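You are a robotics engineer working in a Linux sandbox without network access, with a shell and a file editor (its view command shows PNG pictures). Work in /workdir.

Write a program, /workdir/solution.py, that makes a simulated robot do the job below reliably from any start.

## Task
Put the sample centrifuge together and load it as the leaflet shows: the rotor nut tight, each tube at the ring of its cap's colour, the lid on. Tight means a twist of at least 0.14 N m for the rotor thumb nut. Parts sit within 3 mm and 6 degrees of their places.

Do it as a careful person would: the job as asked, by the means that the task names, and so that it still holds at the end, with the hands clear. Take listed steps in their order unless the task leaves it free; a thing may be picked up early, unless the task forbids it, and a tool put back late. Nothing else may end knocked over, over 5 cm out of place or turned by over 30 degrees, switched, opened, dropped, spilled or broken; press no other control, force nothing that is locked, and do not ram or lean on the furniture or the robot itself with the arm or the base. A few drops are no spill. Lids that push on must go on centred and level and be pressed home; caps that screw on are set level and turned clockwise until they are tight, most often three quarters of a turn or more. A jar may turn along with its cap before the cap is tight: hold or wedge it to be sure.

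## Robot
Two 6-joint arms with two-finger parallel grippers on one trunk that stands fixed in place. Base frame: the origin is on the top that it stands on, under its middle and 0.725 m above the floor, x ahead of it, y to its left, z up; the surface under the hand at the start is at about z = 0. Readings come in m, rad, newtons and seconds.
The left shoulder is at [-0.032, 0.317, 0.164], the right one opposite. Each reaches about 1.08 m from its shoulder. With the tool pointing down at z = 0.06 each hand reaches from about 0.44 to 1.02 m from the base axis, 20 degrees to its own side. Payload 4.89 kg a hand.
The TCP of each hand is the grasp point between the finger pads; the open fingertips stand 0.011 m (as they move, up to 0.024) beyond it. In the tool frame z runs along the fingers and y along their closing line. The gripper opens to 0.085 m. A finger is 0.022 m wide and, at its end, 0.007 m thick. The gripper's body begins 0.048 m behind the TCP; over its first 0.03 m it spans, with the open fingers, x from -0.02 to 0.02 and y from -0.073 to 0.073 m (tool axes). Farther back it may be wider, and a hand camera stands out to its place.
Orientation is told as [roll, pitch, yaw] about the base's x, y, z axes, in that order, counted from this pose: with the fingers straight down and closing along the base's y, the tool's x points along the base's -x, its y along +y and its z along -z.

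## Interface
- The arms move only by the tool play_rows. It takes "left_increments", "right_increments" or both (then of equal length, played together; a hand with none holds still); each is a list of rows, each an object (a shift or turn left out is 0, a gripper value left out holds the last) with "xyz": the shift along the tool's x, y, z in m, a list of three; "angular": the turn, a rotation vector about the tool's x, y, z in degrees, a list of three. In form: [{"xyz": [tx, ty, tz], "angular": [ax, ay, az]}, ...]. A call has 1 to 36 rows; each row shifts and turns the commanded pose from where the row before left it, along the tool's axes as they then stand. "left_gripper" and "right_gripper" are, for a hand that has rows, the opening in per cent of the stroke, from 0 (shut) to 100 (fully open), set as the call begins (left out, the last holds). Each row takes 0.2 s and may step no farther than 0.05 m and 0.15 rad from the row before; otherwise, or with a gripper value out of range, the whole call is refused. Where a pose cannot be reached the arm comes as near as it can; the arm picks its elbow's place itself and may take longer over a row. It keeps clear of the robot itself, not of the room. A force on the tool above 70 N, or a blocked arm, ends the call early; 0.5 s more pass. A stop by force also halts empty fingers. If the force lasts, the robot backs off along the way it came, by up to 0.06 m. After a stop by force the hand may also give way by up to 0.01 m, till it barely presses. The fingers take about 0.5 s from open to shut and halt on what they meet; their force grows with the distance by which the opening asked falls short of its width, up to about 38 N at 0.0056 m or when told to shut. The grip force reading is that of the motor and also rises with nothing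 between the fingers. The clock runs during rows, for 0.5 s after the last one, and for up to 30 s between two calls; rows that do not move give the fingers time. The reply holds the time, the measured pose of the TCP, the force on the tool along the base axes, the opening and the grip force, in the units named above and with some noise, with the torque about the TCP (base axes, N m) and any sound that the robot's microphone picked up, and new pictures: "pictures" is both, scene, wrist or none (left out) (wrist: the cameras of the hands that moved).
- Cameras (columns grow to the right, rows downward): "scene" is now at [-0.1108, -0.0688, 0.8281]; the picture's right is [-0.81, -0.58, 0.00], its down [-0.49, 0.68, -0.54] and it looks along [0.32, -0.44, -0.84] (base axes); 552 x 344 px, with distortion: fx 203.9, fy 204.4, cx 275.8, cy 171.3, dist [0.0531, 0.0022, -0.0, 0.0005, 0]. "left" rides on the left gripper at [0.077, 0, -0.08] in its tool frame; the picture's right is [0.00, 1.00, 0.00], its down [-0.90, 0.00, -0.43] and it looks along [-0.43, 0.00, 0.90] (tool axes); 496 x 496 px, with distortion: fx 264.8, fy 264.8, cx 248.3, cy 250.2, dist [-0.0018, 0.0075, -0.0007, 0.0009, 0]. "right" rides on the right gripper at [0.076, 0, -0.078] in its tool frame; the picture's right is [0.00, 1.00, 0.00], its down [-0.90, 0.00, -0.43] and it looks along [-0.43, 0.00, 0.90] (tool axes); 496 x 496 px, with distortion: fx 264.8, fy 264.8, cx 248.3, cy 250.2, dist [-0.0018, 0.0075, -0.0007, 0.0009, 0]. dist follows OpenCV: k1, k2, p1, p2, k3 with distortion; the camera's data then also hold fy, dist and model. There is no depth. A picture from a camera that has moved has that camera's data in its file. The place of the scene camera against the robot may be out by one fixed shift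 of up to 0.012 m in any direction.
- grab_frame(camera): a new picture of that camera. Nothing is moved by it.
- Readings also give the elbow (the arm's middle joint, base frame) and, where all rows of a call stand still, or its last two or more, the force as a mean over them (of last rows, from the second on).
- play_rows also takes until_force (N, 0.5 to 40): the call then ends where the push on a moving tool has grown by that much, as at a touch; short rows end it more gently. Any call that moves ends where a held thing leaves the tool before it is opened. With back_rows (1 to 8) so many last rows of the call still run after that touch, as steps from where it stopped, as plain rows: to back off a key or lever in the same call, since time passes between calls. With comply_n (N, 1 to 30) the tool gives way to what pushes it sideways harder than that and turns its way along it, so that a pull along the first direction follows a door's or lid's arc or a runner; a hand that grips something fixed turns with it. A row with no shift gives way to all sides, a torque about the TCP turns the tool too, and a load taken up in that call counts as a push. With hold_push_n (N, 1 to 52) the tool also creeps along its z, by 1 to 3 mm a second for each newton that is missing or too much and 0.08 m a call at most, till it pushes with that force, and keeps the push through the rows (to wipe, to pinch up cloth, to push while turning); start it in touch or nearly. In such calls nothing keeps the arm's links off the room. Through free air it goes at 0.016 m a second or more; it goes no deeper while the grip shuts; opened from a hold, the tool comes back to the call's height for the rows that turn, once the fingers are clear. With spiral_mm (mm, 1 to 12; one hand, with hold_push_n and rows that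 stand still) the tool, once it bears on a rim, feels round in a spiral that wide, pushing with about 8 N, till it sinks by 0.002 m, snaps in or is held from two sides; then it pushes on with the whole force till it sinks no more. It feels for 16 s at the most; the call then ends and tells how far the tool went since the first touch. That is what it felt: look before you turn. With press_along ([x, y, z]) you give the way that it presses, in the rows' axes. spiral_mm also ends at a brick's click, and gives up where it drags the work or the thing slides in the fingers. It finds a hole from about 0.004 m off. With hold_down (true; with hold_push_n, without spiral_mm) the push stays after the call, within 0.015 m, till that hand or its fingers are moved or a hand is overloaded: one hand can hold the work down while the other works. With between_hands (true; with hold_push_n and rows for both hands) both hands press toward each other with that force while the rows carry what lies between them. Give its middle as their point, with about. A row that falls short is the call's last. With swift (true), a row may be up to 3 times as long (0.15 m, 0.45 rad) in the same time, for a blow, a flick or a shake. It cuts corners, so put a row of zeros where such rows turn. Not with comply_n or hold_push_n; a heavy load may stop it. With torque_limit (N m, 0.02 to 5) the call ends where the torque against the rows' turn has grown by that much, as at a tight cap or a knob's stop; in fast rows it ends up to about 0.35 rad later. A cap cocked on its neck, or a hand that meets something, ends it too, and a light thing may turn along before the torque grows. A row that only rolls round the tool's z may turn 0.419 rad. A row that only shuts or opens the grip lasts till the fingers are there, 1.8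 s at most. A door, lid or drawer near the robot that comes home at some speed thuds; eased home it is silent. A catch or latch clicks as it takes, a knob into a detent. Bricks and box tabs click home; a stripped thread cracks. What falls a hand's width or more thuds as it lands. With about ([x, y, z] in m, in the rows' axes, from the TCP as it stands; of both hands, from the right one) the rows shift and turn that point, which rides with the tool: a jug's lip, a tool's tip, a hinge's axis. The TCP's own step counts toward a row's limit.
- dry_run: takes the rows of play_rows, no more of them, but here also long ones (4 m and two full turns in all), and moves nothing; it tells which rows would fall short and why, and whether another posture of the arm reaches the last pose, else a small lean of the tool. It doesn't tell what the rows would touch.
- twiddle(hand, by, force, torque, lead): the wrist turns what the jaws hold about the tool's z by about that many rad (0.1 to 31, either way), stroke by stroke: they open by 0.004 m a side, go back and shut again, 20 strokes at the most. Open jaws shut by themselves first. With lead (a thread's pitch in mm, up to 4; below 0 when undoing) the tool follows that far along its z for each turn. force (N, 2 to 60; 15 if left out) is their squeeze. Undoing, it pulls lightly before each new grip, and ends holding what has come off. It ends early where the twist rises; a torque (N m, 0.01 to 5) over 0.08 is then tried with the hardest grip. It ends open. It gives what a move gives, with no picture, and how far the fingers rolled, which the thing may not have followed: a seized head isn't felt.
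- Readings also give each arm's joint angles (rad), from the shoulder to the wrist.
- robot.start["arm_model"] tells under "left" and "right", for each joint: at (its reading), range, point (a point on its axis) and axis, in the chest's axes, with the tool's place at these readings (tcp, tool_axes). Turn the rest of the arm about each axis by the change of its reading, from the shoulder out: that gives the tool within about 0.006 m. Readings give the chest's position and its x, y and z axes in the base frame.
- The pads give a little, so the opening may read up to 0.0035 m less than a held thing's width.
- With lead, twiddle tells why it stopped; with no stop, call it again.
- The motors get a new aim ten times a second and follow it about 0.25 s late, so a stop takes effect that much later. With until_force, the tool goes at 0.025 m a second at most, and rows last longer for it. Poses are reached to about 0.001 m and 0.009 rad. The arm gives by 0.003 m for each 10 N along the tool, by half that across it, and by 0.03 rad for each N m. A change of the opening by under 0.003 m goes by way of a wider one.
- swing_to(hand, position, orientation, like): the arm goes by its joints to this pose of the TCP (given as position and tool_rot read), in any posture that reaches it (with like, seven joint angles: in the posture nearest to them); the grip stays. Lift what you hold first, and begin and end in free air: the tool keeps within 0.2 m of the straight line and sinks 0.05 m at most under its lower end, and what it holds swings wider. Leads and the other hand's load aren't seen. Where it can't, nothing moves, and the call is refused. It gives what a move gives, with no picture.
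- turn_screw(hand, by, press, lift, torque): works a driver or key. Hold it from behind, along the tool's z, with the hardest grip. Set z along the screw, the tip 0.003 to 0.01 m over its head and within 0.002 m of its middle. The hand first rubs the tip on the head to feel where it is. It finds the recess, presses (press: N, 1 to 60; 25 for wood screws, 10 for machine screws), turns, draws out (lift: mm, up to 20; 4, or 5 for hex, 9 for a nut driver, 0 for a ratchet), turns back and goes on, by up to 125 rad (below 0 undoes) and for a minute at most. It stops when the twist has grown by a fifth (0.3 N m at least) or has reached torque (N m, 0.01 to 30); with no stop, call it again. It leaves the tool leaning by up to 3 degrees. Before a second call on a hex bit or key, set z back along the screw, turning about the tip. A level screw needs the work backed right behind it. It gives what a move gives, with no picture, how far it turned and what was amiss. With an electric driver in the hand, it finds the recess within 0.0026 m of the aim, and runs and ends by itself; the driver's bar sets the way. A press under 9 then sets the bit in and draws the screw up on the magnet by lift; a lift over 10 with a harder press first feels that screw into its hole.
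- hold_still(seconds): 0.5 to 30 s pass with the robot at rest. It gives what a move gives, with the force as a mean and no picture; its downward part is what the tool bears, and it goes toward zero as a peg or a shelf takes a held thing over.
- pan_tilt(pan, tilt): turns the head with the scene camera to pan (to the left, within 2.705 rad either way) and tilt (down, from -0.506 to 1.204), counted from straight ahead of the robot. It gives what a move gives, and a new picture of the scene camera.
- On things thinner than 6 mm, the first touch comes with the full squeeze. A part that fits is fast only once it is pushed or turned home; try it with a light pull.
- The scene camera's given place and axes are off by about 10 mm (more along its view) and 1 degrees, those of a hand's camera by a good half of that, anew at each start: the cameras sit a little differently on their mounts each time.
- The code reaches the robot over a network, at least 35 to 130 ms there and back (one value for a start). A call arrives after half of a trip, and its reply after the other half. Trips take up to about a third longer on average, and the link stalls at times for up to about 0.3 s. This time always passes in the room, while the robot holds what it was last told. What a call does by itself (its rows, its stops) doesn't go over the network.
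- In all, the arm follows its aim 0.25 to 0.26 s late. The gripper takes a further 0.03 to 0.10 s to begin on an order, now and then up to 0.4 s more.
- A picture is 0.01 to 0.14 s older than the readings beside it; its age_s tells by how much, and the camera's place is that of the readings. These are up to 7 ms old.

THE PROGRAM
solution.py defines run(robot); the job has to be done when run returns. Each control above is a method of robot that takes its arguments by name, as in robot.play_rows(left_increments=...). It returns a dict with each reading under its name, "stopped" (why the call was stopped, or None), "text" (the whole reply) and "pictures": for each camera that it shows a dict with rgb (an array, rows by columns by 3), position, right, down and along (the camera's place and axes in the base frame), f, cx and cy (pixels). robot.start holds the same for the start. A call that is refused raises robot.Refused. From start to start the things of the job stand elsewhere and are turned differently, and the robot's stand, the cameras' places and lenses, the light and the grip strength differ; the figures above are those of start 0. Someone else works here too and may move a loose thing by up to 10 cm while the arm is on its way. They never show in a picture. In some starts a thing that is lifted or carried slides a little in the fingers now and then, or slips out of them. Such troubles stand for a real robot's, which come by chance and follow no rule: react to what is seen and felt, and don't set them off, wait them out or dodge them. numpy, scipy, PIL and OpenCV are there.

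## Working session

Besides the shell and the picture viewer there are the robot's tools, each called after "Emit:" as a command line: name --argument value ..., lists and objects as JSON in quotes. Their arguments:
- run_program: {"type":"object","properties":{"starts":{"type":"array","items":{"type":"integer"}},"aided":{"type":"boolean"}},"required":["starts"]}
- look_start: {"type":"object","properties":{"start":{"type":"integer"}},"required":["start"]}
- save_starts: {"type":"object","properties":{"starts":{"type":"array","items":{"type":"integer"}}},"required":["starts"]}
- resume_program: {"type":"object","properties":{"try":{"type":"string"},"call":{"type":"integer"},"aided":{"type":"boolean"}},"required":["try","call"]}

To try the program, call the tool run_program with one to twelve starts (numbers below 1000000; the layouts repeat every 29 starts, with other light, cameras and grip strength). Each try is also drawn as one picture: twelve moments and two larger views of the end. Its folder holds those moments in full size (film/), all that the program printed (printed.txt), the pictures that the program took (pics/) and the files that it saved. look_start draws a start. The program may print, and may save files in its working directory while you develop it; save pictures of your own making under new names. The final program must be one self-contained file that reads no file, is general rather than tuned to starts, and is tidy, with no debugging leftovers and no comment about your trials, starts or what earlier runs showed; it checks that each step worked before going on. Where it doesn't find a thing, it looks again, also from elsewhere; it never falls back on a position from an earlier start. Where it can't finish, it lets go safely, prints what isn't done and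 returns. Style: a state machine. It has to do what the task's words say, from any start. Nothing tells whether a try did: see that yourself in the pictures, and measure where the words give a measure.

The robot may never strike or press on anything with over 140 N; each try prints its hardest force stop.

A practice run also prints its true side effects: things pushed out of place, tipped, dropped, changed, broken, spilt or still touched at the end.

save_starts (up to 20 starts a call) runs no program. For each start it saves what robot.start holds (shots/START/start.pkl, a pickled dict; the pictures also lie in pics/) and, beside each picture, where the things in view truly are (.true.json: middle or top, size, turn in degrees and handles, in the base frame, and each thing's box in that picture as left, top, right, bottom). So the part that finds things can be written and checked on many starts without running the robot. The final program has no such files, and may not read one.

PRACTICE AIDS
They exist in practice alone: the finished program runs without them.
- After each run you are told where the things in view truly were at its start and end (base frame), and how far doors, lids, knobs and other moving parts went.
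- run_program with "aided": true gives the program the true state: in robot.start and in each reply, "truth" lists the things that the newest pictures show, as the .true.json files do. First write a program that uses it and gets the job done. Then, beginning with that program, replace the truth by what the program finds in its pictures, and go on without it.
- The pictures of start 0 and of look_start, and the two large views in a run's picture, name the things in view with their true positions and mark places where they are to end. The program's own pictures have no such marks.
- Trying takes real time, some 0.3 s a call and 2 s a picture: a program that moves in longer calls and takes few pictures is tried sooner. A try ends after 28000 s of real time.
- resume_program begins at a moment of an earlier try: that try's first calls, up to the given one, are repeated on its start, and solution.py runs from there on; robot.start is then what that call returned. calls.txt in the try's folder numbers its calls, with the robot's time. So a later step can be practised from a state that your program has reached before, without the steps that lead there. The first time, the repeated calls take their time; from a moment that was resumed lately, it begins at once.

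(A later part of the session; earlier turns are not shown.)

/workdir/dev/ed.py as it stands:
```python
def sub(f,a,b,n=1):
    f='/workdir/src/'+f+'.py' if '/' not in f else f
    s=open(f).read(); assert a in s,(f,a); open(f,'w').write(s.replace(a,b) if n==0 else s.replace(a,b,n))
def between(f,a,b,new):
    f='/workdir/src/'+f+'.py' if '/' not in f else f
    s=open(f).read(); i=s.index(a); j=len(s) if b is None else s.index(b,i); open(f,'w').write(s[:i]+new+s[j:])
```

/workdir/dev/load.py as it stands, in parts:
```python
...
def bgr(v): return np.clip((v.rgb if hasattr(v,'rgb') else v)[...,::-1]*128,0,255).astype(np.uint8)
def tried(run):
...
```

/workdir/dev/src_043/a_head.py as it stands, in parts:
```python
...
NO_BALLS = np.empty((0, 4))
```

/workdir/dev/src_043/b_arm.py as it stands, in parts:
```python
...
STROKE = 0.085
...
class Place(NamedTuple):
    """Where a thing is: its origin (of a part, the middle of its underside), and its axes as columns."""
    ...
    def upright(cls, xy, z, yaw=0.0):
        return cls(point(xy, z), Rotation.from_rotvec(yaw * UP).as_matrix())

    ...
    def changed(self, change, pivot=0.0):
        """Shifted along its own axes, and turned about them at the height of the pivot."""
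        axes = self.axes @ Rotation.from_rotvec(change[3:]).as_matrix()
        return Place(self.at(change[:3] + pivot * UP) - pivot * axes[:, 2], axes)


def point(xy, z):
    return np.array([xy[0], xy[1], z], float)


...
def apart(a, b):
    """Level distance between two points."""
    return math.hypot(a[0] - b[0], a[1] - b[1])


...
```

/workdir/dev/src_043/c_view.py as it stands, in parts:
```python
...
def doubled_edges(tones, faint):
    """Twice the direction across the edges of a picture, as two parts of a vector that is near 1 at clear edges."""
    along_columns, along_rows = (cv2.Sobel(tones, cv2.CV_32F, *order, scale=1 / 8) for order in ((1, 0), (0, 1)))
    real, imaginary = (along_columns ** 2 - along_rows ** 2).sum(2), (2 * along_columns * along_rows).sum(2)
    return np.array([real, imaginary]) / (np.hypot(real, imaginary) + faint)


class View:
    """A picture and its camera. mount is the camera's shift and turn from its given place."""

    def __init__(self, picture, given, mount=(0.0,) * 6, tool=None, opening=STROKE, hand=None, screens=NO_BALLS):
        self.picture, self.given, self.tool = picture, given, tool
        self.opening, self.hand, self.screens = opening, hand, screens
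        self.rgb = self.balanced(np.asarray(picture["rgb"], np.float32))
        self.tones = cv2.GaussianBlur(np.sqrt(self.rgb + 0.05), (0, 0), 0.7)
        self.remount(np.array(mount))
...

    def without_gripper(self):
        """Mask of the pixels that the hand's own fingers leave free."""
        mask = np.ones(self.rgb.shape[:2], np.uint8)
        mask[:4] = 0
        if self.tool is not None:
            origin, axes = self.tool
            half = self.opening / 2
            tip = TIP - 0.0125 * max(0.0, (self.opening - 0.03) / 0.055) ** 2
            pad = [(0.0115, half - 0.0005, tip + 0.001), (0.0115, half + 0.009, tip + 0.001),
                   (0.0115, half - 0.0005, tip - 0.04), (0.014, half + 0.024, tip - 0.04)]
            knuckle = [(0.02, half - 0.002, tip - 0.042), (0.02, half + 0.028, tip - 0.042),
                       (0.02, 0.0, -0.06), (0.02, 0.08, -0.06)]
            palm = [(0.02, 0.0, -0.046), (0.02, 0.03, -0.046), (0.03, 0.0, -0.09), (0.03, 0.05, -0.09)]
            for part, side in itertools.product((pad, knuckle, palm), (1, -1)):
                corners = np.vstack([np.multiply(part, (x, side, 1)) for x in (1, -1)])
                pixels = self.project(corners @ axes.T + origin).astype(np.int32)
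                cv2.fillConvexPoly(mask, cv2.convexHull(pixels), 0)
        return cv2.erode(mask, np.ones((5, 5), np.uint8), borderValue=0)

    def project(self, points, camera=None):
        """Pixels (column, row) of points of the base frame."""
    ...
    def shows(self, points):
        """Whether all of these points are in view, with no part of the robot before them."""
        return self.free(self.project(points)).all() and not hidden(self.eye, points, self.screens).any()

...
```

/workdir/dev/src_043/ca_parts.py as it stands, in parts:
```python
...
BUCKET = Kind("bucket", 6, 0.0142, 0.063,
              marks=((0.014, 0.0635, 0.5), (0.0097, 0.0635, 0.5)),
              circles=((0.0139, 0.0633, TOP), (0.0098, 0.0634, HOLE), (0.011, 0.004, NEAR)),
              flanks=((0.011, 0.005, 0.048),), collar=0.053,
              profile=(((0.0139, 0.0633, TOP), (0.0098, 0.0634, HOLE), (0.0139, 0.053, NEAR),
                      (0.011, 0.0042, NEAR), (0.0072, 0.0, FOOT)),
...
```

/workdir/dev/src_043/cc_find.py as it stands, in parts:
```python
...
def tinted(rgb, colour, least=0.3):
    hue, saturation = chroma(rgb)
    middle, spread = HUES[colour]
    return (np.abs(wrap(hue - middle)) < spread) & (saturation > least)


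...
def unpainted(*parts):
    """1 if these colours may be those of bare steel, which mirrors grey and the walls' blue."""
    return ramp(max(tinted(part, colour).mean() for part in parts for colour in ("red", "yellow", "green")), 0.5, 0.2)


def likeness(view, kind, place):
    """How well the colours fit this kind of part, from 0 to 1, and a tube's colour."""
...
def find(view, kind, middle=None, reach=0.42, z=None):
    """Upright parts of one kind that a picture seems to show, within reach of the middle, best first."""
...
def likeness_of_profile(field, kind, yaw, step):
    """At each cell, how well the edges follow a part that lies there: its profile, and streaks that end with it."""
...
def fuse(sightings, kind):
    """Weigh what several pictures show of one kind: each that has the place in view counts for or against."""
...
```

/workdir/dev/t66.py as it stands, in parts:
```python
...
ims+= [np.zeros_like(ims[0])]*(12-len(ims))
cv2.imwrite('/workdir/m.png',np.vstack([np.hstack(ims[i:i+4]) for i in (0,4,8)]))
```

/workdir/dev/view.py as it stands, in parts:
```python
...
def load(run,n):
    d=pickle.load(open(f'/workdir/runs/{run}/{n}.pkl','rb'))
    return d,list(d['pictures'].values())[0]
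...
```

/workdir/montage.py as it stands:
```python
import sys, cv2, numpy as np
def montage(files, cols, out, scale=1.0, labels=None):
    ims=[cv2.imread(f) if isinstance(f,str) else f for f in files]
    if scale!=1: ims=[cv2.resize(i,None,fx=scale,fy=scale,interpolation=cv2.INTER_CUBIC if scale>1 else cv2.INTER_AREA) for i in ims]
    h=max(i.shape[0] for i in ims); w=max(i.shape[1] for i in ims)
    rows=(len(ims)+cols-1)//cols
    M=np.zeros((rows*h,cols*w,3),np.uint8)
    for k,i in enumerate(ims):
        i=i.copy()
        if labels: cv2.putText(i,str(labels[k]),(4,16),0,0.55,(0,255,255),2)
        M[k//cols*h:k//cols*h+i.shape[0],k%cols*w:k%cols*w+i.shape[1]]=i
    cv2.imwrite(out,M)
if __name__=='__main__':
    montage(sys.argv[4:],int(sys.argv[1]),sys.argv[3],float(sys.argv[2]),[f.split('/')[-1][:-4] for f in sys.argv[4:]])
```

```bash
cd /workdir; cat src/cc_find.py | sed -n 1,215p
```

```text
# ---------------------------------------------------------------- finding the parts

@dataclass(eq=False)
class Thing:
    """A part on the bench."""
    kind: Kind
    place: Place
    score: float
    colour: str = ""

    @property
    def xy(self):
        return self.place.at(self.kind.height / 2 * UP)[:2]

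    @property
    def lying(self):
        return self.place.axes[2, 2] < 0.5

    @property
    def sure(self):
        return self.score > (0.4 if self.kind.radius > 0.05 else 0.85)

    def cylinders(self):
        """Upright cylinders (x, y, radius, top) that hold it."""
        kind, z = self.kind, self.place.origin[2]
        if kind is BASE:
            corners = self.place.at(circle(0.1, 0.05, 4))
            return [(*self.xy, kind.radius, kind.height), (*self.xy, 0.06, 0.163),
                    *((x, y, 0.036, top) for x, y, top in corners)]
        if kind in (ROTOR, LID):
            return [(*self.xy, kind.radius, z + kind.floor), (*self.xy, kind.width / 2, z + kind.height)]
        if self.lying:
            axis = self.place.at(np.outer(np.linspace(0.005, kind.height - 0.005, 6), UP))
            return [(x, y, kind.radius, 2 * kind.radius) for x, y, _ in axis]
        return [(*self.xy, kind.radius, z + kind.height)]


def chroma(rgb):
    """Hue angle and saturation."""
    red, green, blue = np.moveaxis(rgb, -1, 0)
    return np.arctan2(0.866 * (green - blue), red - (green + blue) / 2), 1 - rgb.min(-1) / (rgb.max(-1) + 0.02)


def tinted(rgb, colour, least=0.3):
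    hue, saturation = chroma(rgb)
    middle, spread = HUES[colour]
    return (np.abs(wrap(hue - middle)) < spread) & (saturation > least)


def band(view, middle, inner, outer, count=24):
    """Colours on a level annulus, by radius and angle."""
    return view.colours(middle + np.linspace(inner, outer, 3)[:, None, None] * circle(1.0, 0.0, count))[0]


def edge_field(view, xs, ys, z):
    """The doubled direction of the edges in a level plane, of length near 1 where they are clear."""
    pixels = view.project(grid(xs, ys, z)).astype(np.float32)
    tones = cv2.remap(view.tones, pixels, None, cv2.INTER_LINEAR)
    return doubled_edges(tones, 0.144 * (xs[1] - xs[0])) * view.free(pixels)


def roundness(field, radius, spread):
    """At each cell, how well the edges follow a circle round it. Lengths are in cells."""
    reach = math.ceil(radius + 2 * spread)
    x, y = np.mgrid[-reach:reach + 1, -reach:reach + 1]
    ring = np.exp(-0.5 * ((np.hypot(x, y) - radius) / spread) ** 2)
    angle = 2 * np.arctan2(x, y)
    return sum(cv2.filter2D(part, -1, (ring * wave(angle) / ring.sum()).astype(np.float32),
                            borderType=cv2.BORDER_CONSTANT) for part, wave in zip(field, (np.cos, np.sin)))


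def brightness(colours):
    return float(np.median(colours.mean(-1))) + 0.01


def rotor_pattern(view, origin):
    """The yaw of the slot, which lies across the red rings, and how well the rings' colours fit it."""
    yaws = np.radians(np.arange(0, 180, 3))
    rims = ring_middles()[:, None] + circle(0.015, 0.0, 12)
    points = np.array([Place.upright(origin, origin[2], yaw).at(rims) for yaw in yaws])
    colours = view.colours(points.reshape(len(yaws), -1, 3))[0].reshape(len(yaws), 3, -1, 3)
    red, yellow, blue = (tinted(colours, colour).mean(2) for colour in COLOURS)
    shares = (red[:, 0] + np.maximum(yellow[:, 1] + blue[:, 2], blue[:, 1] + yellow[:, 2])) / 3
    weights = np.maximum(shares - 0.7 * shares.max(), 0)
    return float(np.angle(weights @ np.exp(2j * yaws)) / 2), float(shares.max())


def cap_colour(colours):
    """How clearly these colours are those of a tube's cap, from 0 to 1, and of which."""
    share, colour = max((tinted(colours, colour, 0.25).mean(), colour) for colour in COLOURS)
    return ramp(share, 0.5, 0.9), colour


def unpainted(*parts):
    """1 if these colours may be those of bare steel, which mirrors grey and the walls' blue."""
    return ramp(max(tinted(part, colour).mean() for part in parts for colour in ("red", "yellow", "green")), 0.5, 0.2)


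def likeness(view, kind, place):
    """How well the colours fit this kind of part, from 0 to 1, and a tube's colour."""
    origin, top = place.origin, place.at(kind.height * UP)
    if place.axes[2, 2] < 0.5:
        colours = view.colours(place.at(grid([0.0], np.linspace(-0.005, 0.005, 5), 0.0)
                                        + np.linspace(-0.004, 0.004, 5)[:, None, None] * UP + kind.hold * UP))[0]
        return cap_colour(colours) if kind is TUBE else (unpainted(colours), "")
    if kind is ROTOR:
        return ramp(rotor_pattern(view, origin)[1], 0.15, 0.4), ""
    if kind is TUBE:
        return cap_colour(band(view, top, 0.001, 0.007))
    if kind in (WASHER, NUT):
        hole, face = band(view, top, 0.0, 0.002), band(view, top, 0.0075, 0.013)
        level = brightness(face)
        pierced = np.linalg.norm(hole.mean((0, 1)) - face.mean((0, 1))) / level
        uneven = np.linalg.norm(face[0].mean(0) - face[-1].mean(0)) / level
        glare = 0.7 * ramp(level / brightness(band(view, top, 0.021, 0.026)), 1.1, 1.3) * (kind is WASHER)
        paint = ramp(tinted(face, "green" if kind is NUT else "yellow", 0.2).mean(), 0.5, 0.9)
        return max(paint, glare) * ramp(pierced - uneven, 0.0, 0.2), ""
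    if kind is BUCKET:
        inside, rim, beside = (band(view, top, *radii) for radii in ((0.002, 0.0075), (0.011, 0.013), (0.017, 0.021)))
        hollow = ramp(max(brightness(rim), brightness(beside)) / brightness(inside), 0.95, 1.3)
        in_rack = ramp(brightness(beside), 1.15, 1.4) * ramp(brightness(rim) / brightness(beside), 1.1, 1.0)
        grey_inside, grey_rim = (ramp(np.median(chroma(part)[1]), 0.45, 0.25) for part in (inside, rim))
        plain = unpainted(inside, rim) * max(grey_inside, 0.8 * grey_rim, 0.6)
        return hollow * plain * (1 - 0.5 * in_rack) * ramp(brightness(beside), 0.15, 0.4), ""
    dark, wide = band(view, top, 0.007, 0.011), band(view, origin + 0.06 * UP, 0.035, 0.055)
    warmth = float(np.median((wide[..., 0] - wide[..., 2]) / (wide.mean(-1) + 0.01)))
    tone = ramp(warmth, -0.03, 0.03) if kind is BASE else ramp(warmth, 0.06, 0.0)
    return tone * ramp(brightness(wide) / brightness(dark), 1.1, 1.5), ""


def window(middle, reach, step):
    """x and y of a square grid round a point, as far as it lies over the bench."""
    span = np.arange(-reach, reach + step, step)
    xs = middle[0] + span
    return xs[(xs > BENCH[0]) & (xs < BENCH[1])], middle[1] + span


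def peaks(scores, spacing, least):
    """The cells where the scores peak, best first."""
    cells = np.argwhere((scores == maximum_filter(scores, int(spacing) | 1)) & (scores > least))
    return cells[np.argsort(-scores[tuple(cells.T)])]


def find(view, kind, middle=None, reach=0.42, z=None):
    """Upright parts of one kind that a picture seems to show, within reach of the middle, best first."""
    z = kind.stands if z is None else z
    middle = view.ground((248, 220), z) if middle is None else middle
    step = 0.0025 if kind.radius > 0.05 else 0.0014 if reach > 0.2 else 0.001
    xs, ys = window(middle, reach + kind.radius + 0.004, step)
    if len(xs) < 3:
        return []
    fields = {height: edge_field(view, xs, ys, z + height) for height in {mark[1] for mark in kind.marks}}
    scores = sum(share * roundness(fields[height], radius / step, 0.8) for radius, height, share in kind.marks)
    things = []
    for i, j in peaks(scores, kind.radius / step, 0.22)[:80]:
        place = Place.upright((xs[i], ys[j]), z)
        if apart(place.origin, middle) <= reach and np.linalg.norm(place.origin - view.eye) < 0.62:
            like, colour = likeness(view, kind, place)
            if like * scores[i, j] > 0.2:
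                yaw = rotor_pattern(view, place.origin)[0] if kind is ROTOR else 0.0
                things.append(Thing(kind, Place.upright(place.origin, z, yaw), like * float(scores[i, j]), colour))
    return sorted(things, key=lambda thing: -thing.score)


def likeness_of_profile(field, kind, yaw, step):
    """At each cell, how well the edges follow a part that lies there: its profile, and streaks that end with it."""
    place, reach = lying_place(kind, (0, 0), yaw), math.ceil((0.5 * kind.height + 0.03) / step)
    points, tangents = outline(kind, (UP - place.origin) @ place.axes)
    groups = [(1.0, points * (1, 1.08, 1), tangents)]
    for weight, low, high in ((0.6, 0.005, kind.height - 0.005), (-0.25, -0.02, -0.005),
                              (-0.25, kind.height + 0.005, kind.height + 0.02)):
        streaks = np.mgrid[0:1, -0.01:0.01:15j, low:high:40j].reshape(3, -1).T
        groups.append((weight, streaks, np.tile(UP, (len(streaks), 1))))
    kernel = np.zeros((2 * reach + 1, 2 * reach + 1), np.complex64)
    for weight, points, tangents in groups:
        cells, along = np.rint(place.at(points)[:, :2] / step).astype(int) + reach, tangents @ place.axes.T
        np.add.at(kernel, tuple(cells.T), weight * np.exp(2j * np.arctan2(-along[:, 1], along[:, 0])) / len(cells))
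    return sum(cv2.filter2D(part, -1, cv2.GaussianBlur(wave, (0, 0), 0.8), borderType=cv2.BORDER_CONSTANT)
               for part, wave in zip(field, (kernel.real, kernel.imag)))


def find_lying(view, kind, middle=None, reach=0.33, odds=None):
    """Parts of one kind that a picture seems to show fallen over, within reach of the middle, best first.

    odds weighs the cells of the bench as they show in a view.
    """
    middle, step = view.eye if middle is None else middle, 0.0014
    xs, ys = window(middle, reach + kind.height / 2, step)
    if not kind.lies or len(xs) < 3:
        return []
    field = edge_field(view, xs, ys, kind.radius)
    yaws = np.radians(np.arange(0, 360, 7.5))
    scores = np.array([likeness_of_profile(field, kind, yaw, step) for yaw in yaws])
    best = scores.max(axis=0)
    if odds:
        best *= odds(view, grid(xs, ys, 0.0))
    things = []
    for i, j in peaks(best, 15, 0.25):
        if len(things) < 8 and apart((xs[i], ys[j]), middle) <= reach:
            place = lying_place(kind, (xs[i], ys[j]), yaws[scores[:, i, j].argmax()])
            like, colour = max(likeness(view, kind, each) for each in (place, reversed_place(kind, place)))
            if like > 0.5:
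                seen = remeasured(view, Thing(kind, place, like, colour))
                score = like * float(best[i, j]) * ramp(seen.match, 0.1, 0.7) * (seen.shown > 0.7)
                things.append(Thing(kind, seen.place, score, colour))
    return sorted((thing for thing in things if thing.score > 0.25), key=lambda thing: -thing.score)


def remeasured(view, thing):
    """The best fit of a thing within a few millimetres of its supposed place; of a lying one, either way round."""
    kind, steps = thing.kind, np.linspace(-0.005, 0.005, 11)
    if thing.lying:
        places = thing.place, reversed_place(kind, thing.place)
```

```bash
cd /workdir/dev; cat load.py; cat > t72.py <<'E'
from load import *
run='045_start206'; xy=np.array([0.406,-0.366]); top=point(xy,0.063)
import gc
ms=pickle.load(open(f'/workdir/runs/{run}/views.pkl','rb')); print(len(ms))
E
python3 t72.py
```

```text
import pickle,glob,sys,os
for f in sorted(glob.glob('/workdir/src/[a-z]*_*.py')): exec(compile(open(f).read(),f,'exec'))
sys.path.insert(0,'/workdir')
from montage import montage
np.set_printoptions(precision=4,suppress=True,linewidth=160)
def surveys():
    for f in sorted(glob.glob('/workdir/runs/00[89]_start*/log.pkl'),key=lambda f:int(f.split('start')[1].split('/')[0])):
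        log,T,wall=pickle.load(open(f,'rb'))
        yield int(f.split('start')[1].split('/')[0]),[(h,View(p,camera_of(p),tool=Place(*tool),opening=op)) for h,p,tool,op,tr in log],T,wall
def bgr(v): return np.clip((v.rgb if hasattr(v,'rgb') else v)[...,::-1]*128,0,255).astype(np.uint8)
def tried(run):
    d=glob.glob(f'/workdir/runs/{run}')[0]; out=[]; lens={}
    files=sorted((f for f in glob.glob(d+'/pics/*.png') if not os.path.basename(f).startswith('000') and 'scene' not in f),key=lambda f:int(os.path.basename(f).split('_')[0]))
    ms=[m for m in pickle.load(open(d+'/views.pkl','rb')) if m['n']]
    import json
    pos=[np.array(json.load(open(f[:-4]+'.json'))['position']) for f in files]; k=-1
    for m in ms:
        k=next(j for j in range(k+1,len(files)) if np.abs(pos[j]-m['picture']['position']).max()<3e-4); f=files[k]
        tool=Place(*m['tool'])
        if 'given' not in m: lens.setdefault(m['hand'],camera_of(m['picture']).within(tool))
        v=View(dict(m['picture'],rgb=cv2.imread(f)[...,::-1]),Place(*m['given']) if 'given' in m else lens[m['hand']].carried_by(tool),m['mount'],tool,m['opening'],m['hand'],m['screens']); v.m=m; v.file=f; out.append(v)
    if lens:
        mf=d+'/mounts.pkl'
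        if not os.path.exists(mf):
            ms={}
            for h in HANDS:
                c=[v for v in out if v.hand==h and v.m['state']=='calibrate'][-6:]
                t=[t for v in c for t in v.m['truth'] if t['name']=='rotor'][0]
                ms[h]=mount_from(c,Place.upright(t['centre'],0))
            pickle.dump(ms,open(mf,'wb'))
        ms=pickle.load(open(mf,'rb'))
        for v in out: v.remount(ms[v.hand])
    return out
def draw(v,kind,place,im=None,col=(0,255,0),scale=1):
    im=cv2.resize(bgr(v),None,fx=scale,fy=scale,interpolation=cv2.INTER_CUBIC) if im is None else im
    pts,_=outline(kind,(v.eye-place.origin)@place.axes)
    for u in v.project(place.at(pts)): cv2.circle(im,tuple(np.rint((u+.5)*scale-.5).astype(int).tolist()),0 if scale<2 else 1,col,-1)
    return im
197
```

```bash
cd /workdir/dev; python3 - <<'E'
from ed import *
between('c_view','class View:','    def without_gripper','''def derived(method):
    """A property for a large image that is worked out on demand and kept for the last few views only."""
    return property(functools.lru_cache(maxsize=6)(method))


class View:
    """A picture and its camera. mount is the camera's shift and turn from its given place."""

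    def __init__(self, picture, given, mount=(0.0,) * 6, tool=None, opening=STROKE, hand=None, screens=NO_BALLS):
        self.picture, self.given, self.tool = picture, given, tool
        self.opening, self.hand, self.screens = opening, hand, screens
        self.remount(np.array(mount))

    def remount(self, mount):
        self.mount = mount
        self.eye, self.axes = self.given.changed(mount)
        self.open_to_view = self.without_gripper()

    @derived
    def rgb(self):
        """The picture without its colour cast, the plain grey of the bench being about 1."""
        rgb = np.asarray(self.picture["rgb"], np.float32)
        pixels = rgb[::4, ::4].reshape(-1, 3)
        high, low = pixels.max(1), pixels.min(1)
        grey = pixels[(high > 50) & (high < 250) & (low > 0.68 * high)]
        if len(grey) < 100:
            return rgb / 128
        level = grey.mean(1, keepdims=True)
        return (rgb / (np.median(grey / level, axis=0) * np.median(level))).astype(np.float32)

    @derived
    def tones(self):
        return cv2.GaussianBlur(np.sqrt(self.rgb + 0.05), (0, 0), 0.7)

    @derived
    def edges(self):
        return [cv2.GaussianBlur(part * self.open_to_view, (0, 0), 1.2) for part in doubled_edges(self.tones, 2e-4)]

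''')
sub('c_view','np.ones(self.rgb.shape[:2], np.uint8)','np.ones(np.shape(self.picture["rgb"])[:2], np.uint8)')
sub('cc_find','''    yaws = np.radians(np.arange(0, 360, 7.5))
    scores = np.array([likeness_of_profile(field, kind, yaw, step) for yaw in yaws])
    best = scores.max(axis=0)
''','''    best, yaws = np.zeros((2, len(xs), len(ys)), np.float32)
    for yaw in np.radians(np.arange(0, 360, 7.5)):
        scores = likeness_of_profile(field, kind, yaw, step)
        best, yaws = np.maximum(best, scores), np.where(scores > best, yaw, yaws)
''')
sub('cc_find','yaws[scores[:, i, j].argmax()]','yaws[i, j]')
E
sed -n 215,340p ../src/cc_find.py
cat > t72.py <<'E'
from load import *
run='045_start206'; xy=np.array([0.406,-0.366]); top=point(xy,0.063)
vs=tried(run); last={v.hand:v.mount for v in vs}
ims=[]
for v in vs:
    v.remount(last[v.hand]); d=np.linalg.norm(v.eye-top)
    if v.shows(top[None]) and d<0.55:
        f=[t for t in find(v,BUCKET,xy,0.012)]
        u=v.project(top); im=cv2.getRectSubPix(bgr(v),(70,70),tuple(u)); im=cv2.resize(im,None,fx=2.5,fy=2.5,interpolation=cv2.INTER_CUBIC)
        like=likeness(v,BUCKET,Place.upright(xy,0))[0]
        cv2.putText(im,f"{v.m['n']} d{d:.2f} s{f[0].score if f else 0:.2f} l{like:.2f}",(2,12),0,0.42,(0,255,255),1); ims.append(im)
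print(len(ims)); ims=ims[:32]
while len(ims)%8: ims.append(np.zeros_like(ims[0]))
cv2.imwrite('/workdir/m.png',np.vstack([np.hstack(ims[i:i+8]) for i in range(0,len(ims),8)]))
import resource; print(resource.getrusage(0).ru_maxrss)
E
python3 t72.py
```

```text
    if thing.lying:
        places = thing.place, reversed_place(kind, thing.place)
        spans, slack = (0, steps, 1.6 * steps, 25 * steps, 0, 0), (0, 0.002, 0.002, 0.06, 0, 0)
    else:
        places = [thing.place]
        spans, slack = (steps, steps, 0, 0, 0, 0), (0.002, 0.002, 0, 0, 0, 0.05 * (kind is ROTOR))
    fits = []
    for place in places:
        changes = np.stack(np.meshgrid(*spans), axis=-1).reshape(-1, 6)
        seen = max(likely_fits(view, kind, place, changes, slack), key=lambda each: each.match)
        like, colour = likeness(view, kind, seen.place) if kind is TUBE else (1.0, "")
        fits.append(seen._replace(place=at_rest(kind, seen.place),
                                  match=seen.match * (like > 0 and colour == thing.colour)))
    return max(fits, key=lambda each: each.match)


def fuse(sightings, kind):
    """Weigh what several pictures show of one kind: each that has the place in view counts for or against."""
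    seeds = sorted((thing for _, things in sightings for thing in things), key=lambda thing: -thing.score)

    def same(one, other):
        near = 0.025 if kind.radius > 0.05 else 0.01 if one.lying else 0.005
        return apart(one.xy, other.xy) < near and one.lying == other.lying

    fused = []
    for seed in seeds[:150]:
        if any(same(seed, thing) for thing in fused):
            continue
        top, votes, spots = seed.place.at(kind.marks[0][1] * UP), [], []
        for view, things in sightings:
            alike = [thing for thing in things if same(thing, seed) and thing.colour == seed.colour]
            trust = ramp(np.linalg.norm(top - view.eye), 0.7, 0.35)
            if alike:
                votes.append((trust * (alike[0].score - 0.25), (top - view.eye)[:2] / (top - view.eye)[2]))
                spots.append((alike[0].xy, trust * alike[0].score + 1e-6))
            elif view.shows(top + circle(kind.radius, 0.0, 8)):
                votes.append((-0.3 * trust, None))
        score, slants = 0.0, []
        for vote, slant in sorted(votes, key=lambda item: -item[0]):
            repeated = slant is not None and any(np.linalg.norm(slant - other) < 0.3 for other in slants)
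            score += 0.2 * vote if repeated else vote
            slants += [] if slant is None else [slant]
        shift = np.average([spot for spot, _ in spots], axis=0, weights=[weight for _, weight in spots]) - seed.xy
        fused.append(Thing(kind, seed.place._replace(origin=seed.place.origin + point(shift, 0)), score, seed.colour))
    kept = []
    for thing in sorted(fused, key=lambda thing: -thing.score):
        if thing.score > 0 and all(apart(thing.xy, other.xy) > 1.8 * kind.radius for other in kept):
            kept.append(thing)
    return kept


def mount_from(views, rotor):
    """The camera's mount that makes its pictures of the rotor agree, or None if they do not."""
    seen = []
    for view in views:
        things = [thing for lift in (-0.014, -0.005, 0.005, 0.014)
                  for thing in find(view, ROTOR, rotor.origin, 0.13, rotor.origin[2] + lift)]
        if things:
            guess = max(things, key=lambda thing: thing.score).place
            alone = fit([view], ROTOR, guess, (0.005, 0.005, 0.01, 0.02, 0.02, 0.05), reaches=(6, 4, 2.5, 1.5))
            if alone.match > 0.6:
                seen.append((view, alone.place))
    if len(seen) < 4:
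        return None
    first = seen[0][1]
    start, rings = Place.upright(first.origin, rotor.origin[2], first.yaw), ring_middles()
    pixels = [view.project(place.at(rings if abs(wrap(place.yaw - first.yaw)) < 1.57 else rings * (-1, -1, 1)))
              for view, place in seen]
    mount_slack = np.array([0.006, 0.006, 0.01, 0.012, 0.012, 0.012])

    def misses(values):
        points = start.changed(np.array([*values[6:9], 0, 0, values[9]])).at(rings)
        off = [view.project(points, view.given.changed(values[:6])) - known for (view, _), known in zip(seen, pixels)]
        return np.concatenate([np.ravel(off) / 0.3, values[:6] / mount_slack, [values[8] / 0.001]])

    values = least_squares(misses, np.zeros(10), x_scale=0.01).x
    trial = [View(view.picture, view.given, values[:6], view.tool, view.opening) for view, _ in seen]
    joint = fit(trial, ROTOR, start.changed(np.array([*values[6:9], 0, 0, values[9]])),
                (0.002, 0.002, 0.001, 0, 0, 0.02), mount_slack)
    return joint.mount if joint.match > 0.7 else None


def with_best_tilt(view, kind, seen, was, closing, slack):
    """A fit of a long part is ruled by its top: swing it about that, and no farther from its old tilt than it pays."""
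    swung = [fit([view], kind, seen.place.changed(np.r_[0, 0, 0, tilt * closing], kind.height), slack, reaches=(3, 2, 1.5))
             for tilt in np.arange(-0.3, 0.31, 0.04) if kind.collar]
    return max([seen, *swung],
               key=lambda each: each.hits * each.match - 100 * np.linalg.norm(each.place.axes[:, 2] - was.axes[:, 2]))


def in_hand(view, kind, held):
    """How a held part sits: as it was taken, unless a slid place fits the picture much better."""
    frame = Place(*view.tool)
    was = held.carried_by(frame)
    if kind is ROTOR:
        tight, loose = (0.002, 0.002, 0.002, 0.03, 0.03, 0.05), (0.003, 0.003, 0.003, 0.08, 0.08, 0.08)
    else:
        tight, loose = (0.0005, 0.0007, 0.0005, 0.005, 0.015, 0), (0.0015, 0.0007, 0.0015, 0.01, 0.05, 0)
    best = fit([view], kind, was, tight, reaches=(3, 2, 1.5))
    if best.match < 0.8:
        closing = frame.axes[:, 1] @ was.axes
        outs, ups, tilts = np.mgrid[-0.009:0.0091:0.001, -0.012:0.0161:0.001, -0.4:0.41:0.04].reshape(3, -1, 1)
        changes = np.hstack([outs * np.cross(closing, UP) + ups * UP, tilts * closing])
        better = [slid for slid in likely_fits(view, kind, was, changes, loose)
                  if slid.hits > best.hits and slid.match > max(best.match + 0.15, 0.5)]
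        if better:
            best = with_best_tilt(view, kind, max(better, key=lambda slid: slid.match), was, closing, tight)
    return best._replace(place=best.place.within(frame))


def is_home(views, kind, seat, colour):
    """Whether the pictures show a part on this seat, and a tube with a cap of this colour."""
    seen = fit(views, kind, seat, (0.0015, 0.0015, 0, 0, 0, 0), above=ROTOR_TOP * (kind is not LID))
    if kind in (WASHER, NUT, TUBE):
        like, tint = max(likeness(view, kind, seen.place) for view in views)
        if like < 0.3 or tint != colour:
            return False
    return seen.match > 0.45 and apart(seen.place.origin, seat.origin) < 0.0025
33
341852
```

View /workdir/m.png

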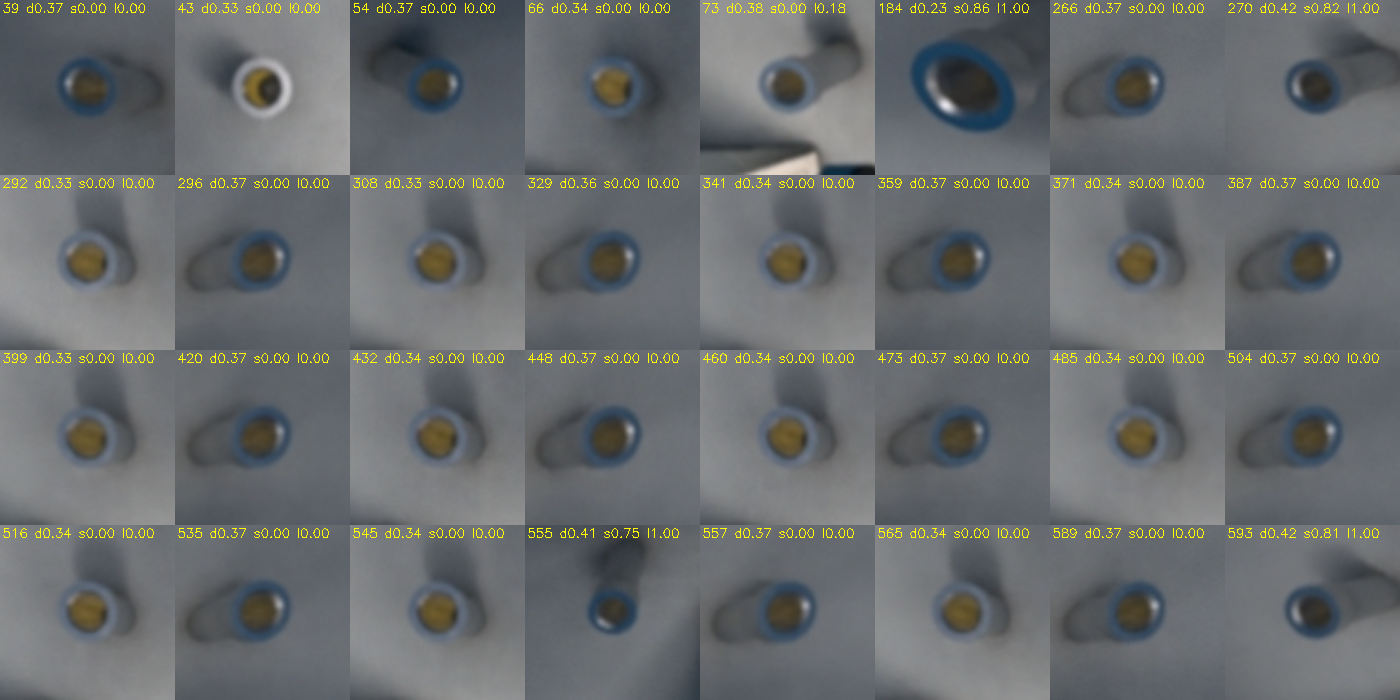

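```bash
cd /workdir/dev; cat > t73.py <<'E'
from load import *
import json,re,ast
# bucket truth per layout
T={}
for f in glob.glob('/workdir/shots/*/pics/*.true.json'):
    L=int(f.split('/')[3])%29; d=json.load(open(f)); d=d if isinstance(d,list) else d.get('things',d)
    for t in d:
        if t['name']=='steel bucket' and all(apart(t['centre'],x)>.005 for x in T.get(L,[])): T.setdefault(L,[]).append(np.array(t['centre'][:2]))
runs=[os.path.basename(d) for d in sorted(glob.glob('/workdir/runs/02[2-7]_*')+glob.glob('/workdir/runs/03[12]_*')+glob.glob('/workdir/runs/04[5-9]_*')) if os.path.exists(d+'/snaps.pkl')]
for run in runs:
    L=int(run.split('start')[1])%29
    for m in re.finditer(r"APPROACH \[bucket.*\n(?:    #.*\n)*  spot \(\[([-\d.]+), ([-\d.]+), 0.0\]",open(f'/workdir/runs/{run}/log.txt').read()):
        xy=np.array([float(m[1]),float(m[2])])
        if len(T.get(L,[]))<6 and all(apart(xy,x)>.01 for x in T.get(L,[])): T.setdefault(L,[]).append(xy)
if __name__=='__main__':
  k=int(sys.argv[1]); tot=[]
  for run in runs[k::2]:
    L=int(run.split('start')[1])%29
    snaps=pickle.load(open(f'/workdir/runs/{run}/snaps.pkl','rb'))[0]; S=[s for s in snaps.values() if s['state'] in('approach','choose')]
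    if not S: continue
    S=S[0]; vs=[v for v in tried(run) if v.m['state'] in('locate','calibrate','measure','survey') and v.m['step']=='rotor']
    if not vs: continue
    for v in vs: v.remount(S['mounts'][v.hand])
    base=S['base'][1][0]
    f=[t for t in fuse([(v,find(v,BUCKET)) for v in vs],BUCKET) if apart(t.xy,base)>.09 and t.xy[0]<S['room']['back']-.1 and t.xy[1]>S['room']['wall']]
    true=[t.score for t in f if min(apart(t.xy,x) for x in T[L])<.008]; false=[t for t in f if min(apart(t.xy,x) for x in T[L])>=.008]
    print(run,len(T[L]),len(true),'min true %.2f'%min(true),'false',[(*t.xy.round(2).tolist(),round(float(t.score),2)) for t in false[:2]],flush=True)
E
python3 t73.py 0 > o0 & python3 t73.py 1 > o1; wait; sort o0 o1 > old.txt
python3 - <<'E'
from ed import *
sub('cc_find','''        plain = unpainted(inside, rim) * max(grey_inside, 0.8 * grey_rim, 0.6)
''','''        plain = unpainted(rim) * max(grey_inside, 0.8 * grey_rim, 0.7)
''')
sub('cc_find','''def unpainted(*parts):''','''def unpainted(colours):''')
sub('cc_find','''max(tinted(part, colour).mean() for part in parts for colour in ("red", "yellow", "green"))''','''max(tinted(colours, colour).mean() for colour in ("red", "yellow", "green"))''')
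E
python3 t73.py 0 > o0 & python3 t73.py 1 > o1; wait; sort o0 o1 > new.txt; wc -l old.txt; paste -d'|' <(cut -c1-70 old.txt) <(cut -d' ' -f3- new.txt| cut -c1-70) | sed 's/min true//g; s/false//g; s/_start/ /'
```

```text
46 old.txt
023 37 6 6  0.97  [(0.2, -0.34, 0.42), (0.28, 0.48, |6  0.97  [(0.2, -0.34, 0.42), (0.28, 0.48, 0.42)]
023 39 6 6  1.18  [(0.51, 0.26, 0.31), (0.11, 0.37, |6  1.18  [(0.51, 0.26, 0.31), (0.27, 0.53, 0.19)]
025 58 6 6  1.15  [(0.51, -0.21, 0.14), (0.09, -0.42|6  1.15  [(0.51, -0.21, 0.14), (0.09, -0.42, 0.13)]
025 59 6 6  0.87  [(0.44, 0.13, 0.21), (0.55, -0.64,|6  0.87  [(0.44, 0.13, 0.21), (0.55, -0.64, 0.15)]
025 62 6 6  1.15  [(0.48, -0.17, 0.73), (0.4, 0.08, |6  1.15  [(0.48, -0.17, 0.73), (0.4, 0.08, 0.34)]
025 63 6 6  0.90  [(0.33, 0.53, 0.35), (0.44, 0.28, |6  0.90  [(0.33, 0.53, 0.35), (0.44, 0.28, 0.22)]
025 69 6 6  0.96  [(0.46, 0.28, 0.29), (0.35, 0.3, 0|6  0.96  [(0.46, 0.28, 0.29), (0.35, 0.3, 0.08)]
025 70 6 6  0.88  [(0.39, 0.46, 0.21), (0.27, -0.34,|6  0.88  [(0.39, 0.46, 0.21), (0.27, -0.34, 0.12)]
026 71 6 6  0.92  [(0.33, -0.24, 0.53), (0.26, -0.34|6  0.92  [(0.33, -0.24, 0.53), (0.26, -0.34, 0.17)]
026 72 6 6  0.51  [(0.33, 0.48, 0.25), (0.33, 0.53, |6  2.08  [(0.33, 0.48, 0.25), (0.33, 0.53, 0.16)]
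026 73 6 6  1.03  [(0.38, 0.51, 0.14), (0.28, -0.34,|6  1.03  [(0.38, 0.51, 0.19), (0.28, -0.34, 0.14)]
026 74 6 6  0.93  [(0.27, -0.34, 0.13), (0.27, -0.37|6  0.93  [(0.37, 0.52, 0.15), (0.27, -0.34, 0.13)]
026 75 6 6  1.07  [(0.29, 0.48, 0.39), (0.34, 0.58, |6  1.07  [(0.29, 0.48, 0.39), (0.34, 0.58, 0.27)]
026 76 6 6  1.01  [(0.45, 0.62, 0.31), (0.37, 0.58, |6  1.01  [(0.45, 0.62, 0.31), (0.37, 0.58, 0.3)]
026 88 6 6  0.86  [(0.44, 0.13, 0.23), (0.45, 0.15, |6  0.86  [(0.44, 0.13, 0.23), (0.45, 0.15, 0.21)]
026 91 6 6  1.02  [(0.36, 0.13, 0.17), (0.35, 0.08, |6  1.02  [(0.36, 0.13, 0.23), (0.35, 0.08, 0.07)]
027 77 6 6  1.28  [(0.35, 0.53, 0.3), (0.4, -0.3, 0.|6  1.28  [(0.35, 0.53, 0.3), (0.4, -0.3, 0.17)]
027 78 6 6  1.03  [(0.4, 0.16, 0.08), (0.36, 0.22, 0|6  1.03  [(0.4, 0.16, 0.08), (0.15, -0.55, 0.01)]
027 79 6 6  1.23  [(0.38, 0.38, 0.42), (0.52, 0.09, |6  1.23  [(0.38, 0.38, 0.42), (0.38, 0.43, 0.31)]
027 82 6 6  1.44  [(0.18, -0.24, 0.07), (0.36, -0.32|6  1.44  [(0.18, -0.24, 0.07), (0.36, -0.32, 0.04)]
027 83 6 6  1.13  [(0.38, 0.53, 0.35), (0.5, 0.25, 0|6  1.13  [(0.38, 0.53, 0.35), (0.5, 0.25, 0.22)]
027 84 6 6  1.13  [(0.33, 0.53, 0.35), (0.46, 0.3, 0|6  1.13  [(0.33, 0.53, 0.35), (0.46, 0.3, 0.27)]
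027 85 6 6  1.28  [(0.36, -0.83, 0.34), (0.11, -0.37|6  1.28  [(0.36, -0.83, 0.41), (0.11, -0.37, 0.11)]
027 86 6 6  1.04  [(0.49, 0.19, 0.23), (0.38, 0.46, |6  1.04  [(0.49, 0.19, 0.23), (0.38, 0.46, 0.22)]
031 115 6 6  1.10  [(0.49, 0.18, 0.5), (0.05, -0.33,|6  1.10  [(0.49, 0.18, 0.5), (0.05, -0.33, 0.11)]
031 117 6 6  1.09  [(0.44, 0.13, 0.22), (0.15, -0.48|6  1.09  [(0.44, 0.13, 0.22), (0.15, -0.48, 0.19)]
031 120 6 6  0.96  [(0.49, -0.17, 0.48), (0.38, 0.06|6  0.96  [(0.49, -0.17, 0.48), (0.38, 0.06, 0.23)]
031 80 6 6  0.05  [(0.1, -0.78, 1.04), (0.53, -0.12,|6  0.05  [(0.1, -0.78, 1.04), (0.53, -0.12, 0.42)]
032 118 6 6  0.83  [(0.51, 0.23, 0.63), (0.12, -0.33|6  0.83  [(0.51, 0.23, 0.63), (0.12, -0.33, 0.25)]
032 119 6 6  1.16  [(0.39, 0.27, 0.37), (0.38, 0.6, |6  1.16  [(0.39, 0.27, 0.37), (0.38, 0.6, 0.18)]
032 122 6 6  1.02  [(0.37, 0.53, 0.42), (0.45, 0.62,|6  1.02  [(0.37, 0.53, 0.42), (0.45, 0.62, 0.24)]
032 123 6 6  1.02  [(0.49, -0.27, 0.26), (0.5, -0.24|6  1.02  [(0.49, -0.27, 0.26), (0.5, -0.24, 0.25)]
032 124 6 6  1.11  [(0.28, 0.48, 0.4), (0.33, 0.48, |6  1.11  [(0.28, 0.48, 0.4), (0.33, 0.48, 0.39)]
032 125 6 6  0.95  [(0.4, 0.17, 0.33), (0.41, 0.2, 0|6  0.95  [(0.4, 0.17, 0.33), (0.41, 0.2, 0.21)]
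032 126 6 6  1.04  [(0.51, 0.26, 0.3), (0.11, 0.37, |6  1.04  [(0.51, 0.26, 0.3), (0.11, 0.37, 0.17)]
032 128 6 6  0.92  [(0.51, 0.22, 0.44), (0.4, 0.46, |6  0.92  [(0.51, 0.22, 0.44), (0.4, 0.46, 0.22)]
032 139 6 6  0.91  [(0.46, 0.07, 0.32), (0.16, -0.44|6  0.91  [(0.46, 0.07, 0.32), (0.16, -0.44, 0.27)]
045 200 6 6  1.01  [(0.34, 0.58, 0.21), (0.4, 0.58, |6  1.01  [(0.34, 0.58, 0.28), (0.4, 0.58, 0.21)]
045 201 6 6  0.99  [(0.44, -0.28, 0.29), (0.18, -0.5|6  0.99  [(0.44, -0.28, 0.29), (0.18, -0.58, 0.12)]
045 203 6 6  0.92  [(0.21, -0.56, 0.12), (0.11, -0.3|6  0.92  [(0.36, 0.03, 0.17), (0.21, -0.56, 0.12)]
045 205 6 6  0.66  [(0.38, 0.68, 0.24), (0.44, 0.6, |6  0.66  [(0.38, 0.68, 0.24), (0.44, 0.6, 0.11)]
045 206 6 5  1.64  [(0.27, 0.74, 0.58), (0.28, 0.6, |6  1.29  [(0.27, 0.74, 0.58), (0.17, 0.6, 0.48)]
045 207 6 6  0.93  [(0.49, -0.17, 0.2), (0.27, 0.07,|6  0.93  [(0.49, -0.17, 0.2), (0.27, 0.07, 0.14)]
045 208 6 6  0.88  [(0.45, 0.29, 0.27), (0.39, -0.26|6  0.88  [(0.45, 0.29, 0.27), (0.39, -0.26, 0.18)]
045 210 6 6  0.98  [(0.33, 0.53, 0.33), (0.12, 0.46,|6  0.98  [(0.33, 0.53, 0.33), (0.49, -0.27, 0.16)]
045 211 6 6  1.03  [(0.33, 0.48, 0.43), (0.28, 0.48,|6  1.03  [(0.33, 0.48, 0.43), (0.28, 0.48, 0.41)]
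```

```bash
cd /workdir/dev; python3 - <<'E'
import sys; sys.argv=['x']
from t73 import *
print(T[22])
E
grep '  wall' ../runs/031_start80/log.txt | tail -1 | cut -c1-520; grep -v '^    #' ../runs/031_start80/log.txt | grep -A1 'APPROACH \[bucket' | grep spot; for r in 200 205 207 203; do echo == $r; grep -v '^    #' ../runs/045_start$r/log.txt | grep -B1 -A7 TROUBLE | cut -c1-150 | head -44; done | grep -v "^CHOOSE\|^--\|^RECOVER" | head -120
```

```text
[array([ 0.486, -0.537]), array([ 0.41 , -0.659]), array([ 0.444, -0.608]), array([ 0.1585, -0.6008]), array([ 0.1333, -0.8851]), array([ 0.1632, -0.8885])]
  wall -0.9920000000000007 base [ 0.3302 -0.4399 -0.0009] 1.5496414523784106 [('rotor', '', 0.283, -0.225, 5.33), ('washer', '', 0.15, -0.487, 1.07), ('nut', '', 0.297, -0.098, 4.05), ('bucket', '', 0.409, -0.659, 1.73), ('bucket', '', 0.444, -0.608, 1.67), ('bucket', '', 0.485, -0.536, 1.42), ('bucket', '', 0.159, -0.601, 1.24), ('bucket', '', 0.097, -0.779, 1.04), ('bucket', '', 0.134, -0.885, 1.03), ('tube', 'yellow', 0.346, -0.668, 1.8), ('tube', 'blue', 0.351, -0.628, 1.69), ('tube', 'red', 0.327, -0.832, 1.27
  spot ([0.4857, -0.5363, 0.0], [0.3, -0.3, 0.0], np.float64(0.74))
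  spot ([0.4441, -0.6072, 0.0], [-0.0, 0.5, 0.0], np.float64(0.88))
  spot ([0.4093, -0.6591, 0.0], [-0.1, 0.1, 0.0], np.float64(0.9))
  spot ([0.1585, -0.6008, 0.0], [-0.9, -0.2, 0.0], np.float64(0.81))
  spot ([0.1333, -0.8851, 0.0], [-0.3, -0.4, 0.0], np.float64(0.66))
  spot ([0.1632, -0.8885, 0.0], [-0.1, -0.6, 0.0], np.float64(0.61))
  spot ([0.0977, -0.7787, 0.0], [0.5, 0.4, 0.0], np.float64(0.85))
== 200
CARRY [bucket 4] #189 t=669 cpu=135
  TROUBLE the left arm did not arrive: stopped in row 7 (left hand): the held thing left the tool; the commanded pose is now the measured one
SEARCH [bucket 4] #192 t=676 cpu=135
  cands [(0.3831, -0.2878, np.False_, 1.11), (0.4105, -0.4124, np.False_, 1.01), (0.1194, -0.2394, -2.45, 0.92)]
  plan 1.39 right [ 0.3831 -0.2878]  -0.14 0.0 True
APPROACH [bucket 4] #199 t=726 cpu=154
  spot ([0.3826, -0.2876, 0.0], [-0.5, 0.2, 0.0], np.float64(0.76))
SET_DOWN [bucket 6] #244 t=905 cpu=172
  TROUBLE the bucket is no longer in the fingers
SEARCH [bucket 6] #248 t=916 cpu=173
  cands [(0.1618, -0.1134, -2.31, 1.0)]
  plan 10.03 left [ 0.1618 -0.1134]  0.83 -0.35 False
APPROACH [bucket 6] #257 t=952 cpu=190
  spot ([0.1833, -0.0915, 0.0108], [0.2, -1.2, 0.0], np.float64(0.84))
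== 205
CARRY [bucket 5] #230 t=838 cpu=164
  TROUBLE the right arm did not arrive: stopped in row 20 (right hand): the held thing left the tool; the commanded pose is now the measured one
SEARCH [bucket 5] #235 t=851 cpu=165
  cands [(0.0781, -0.3069, np.False_, 0.66), (0.1888, -0.0683, 0.03, 1.46)]
  plan 17.93 left [ 0.1888 -0.0683]  0.03 -0.17 False
APPROACH [bucket 5] #239 t=876 cpu=180
  spot ([0.1572, -0.0698, 0.0108], [-0.1, -0.5, 0.0], np.float64(0.78))
SET_DOWN [bucket 5] #261 t=978 cpu=194
  TROUBLE the left arm did not arrive: stopped in row 31 (left hand): the held thing left the tool; the commanded pose is now the measured one
SEARCH [bucket 5] #266 t=996 cpu=196
  cands [(0.0781, -0.3069, np.False_, 0.66), (0.1649, 0.0037, 1.32, 1.05)]
  plan 10.65 left [0.1649 0.0037]  -1.82 -0.35 False
APPROACH [bucket 5] #274 t=1028 cpu=214
  spot ([0.1576, -0.0265, 0.0108], [0.4, 0.3, 0.0], np.float64(0.83))
== 207
GRIP [rotor] #48 t=177 cpu=64
  TROUBLE the rotor was not between the fingers
  plan 9.3 right [ 0.1444 -0.2685]  -2.08 -0.35 True
APPROACH [rotor] #54 t=189 cpu=77
  spot ([0.1487, -0.2126, 0.0], [4.2, 55.8, 0.0], np.float64(0.97))
  plan 3.71 right [ 0.1487 -0.2126]  0.64 0.17 True
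GRIP [bucket 4] #153 t=591 cpu=98
  TROUBLE the bucket did not come up
SEARCH [bucket 4] #159 t=607 cpu=132
  cands [(0.1606, -0.68, np.False_, 1.79), (0.0886, -0.7633, np.False_, 1.06), (0.3144, -0.7459, np.False_, 0.88)]
  plan 1.35 right [ 0.3144 -0.7459]  -0.12 0.0 True
APPROACH [bucket 4] #165 t=647 cpu=155
  spot ([0.3142, -0.7461, 0.0], [-0.2, -0.2, 0.0], np.float64(0.91))
GRIP [bucket 4] #167 t=667 cpu=156
  TROUBLE the bucket did not come up
SEARCH [bucket 4] #173 t=685 cpu=156
  cands [(0.1606, -0.68, np.False_, 1.79), (0.0886, -0.7633, np.False_, 1.06), (0.3077, -0.7828, -1.62, 1.17)]
  plan 5.13 right [ 0.1606 -0.68  ]  0.11 0.35 True
APPROACH [bucket 4] #179 t=729 cpu=179
  spot ([0.1607, -0.6802, 0.0], [0.1, -0.2, 0.0], np.float64(0.89))
GRIP [bucket 6] #213 t=864 cpu=189
  TROUBLE the fingers met something on their way to the bucket
  plan 24.14 right [ 0.306  -0.7831]  -0.05 -0.17 False
APPROACH [bucket 6] #216 t=880 cpu=190
  spot ([0.3087, -0.7517, 0.0108], [1.0, -0.1, 0.0], np.float64(0.49))
GRIP [bucket 6] #218 t=886 cpu=194
SET_DOWN [bucket 6] #222 t=904 cpu=194
== 203
GRIP [nut] #98 t=280 cpu=74
  TROUBLE the nut was not between the fingers
  plan 1.08 right [ 0.235  -0.1248]  1.3 0.0 True
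APPROACH [nut] #104 t=292 cpu=75
  spot ([0.287, -0.2089, 0.0], [52.0, -84.1, 0.0], np.float64(0.8))
  plan 0.02 right [ 0.287  -0.2089]  0.23 0.0 True
```

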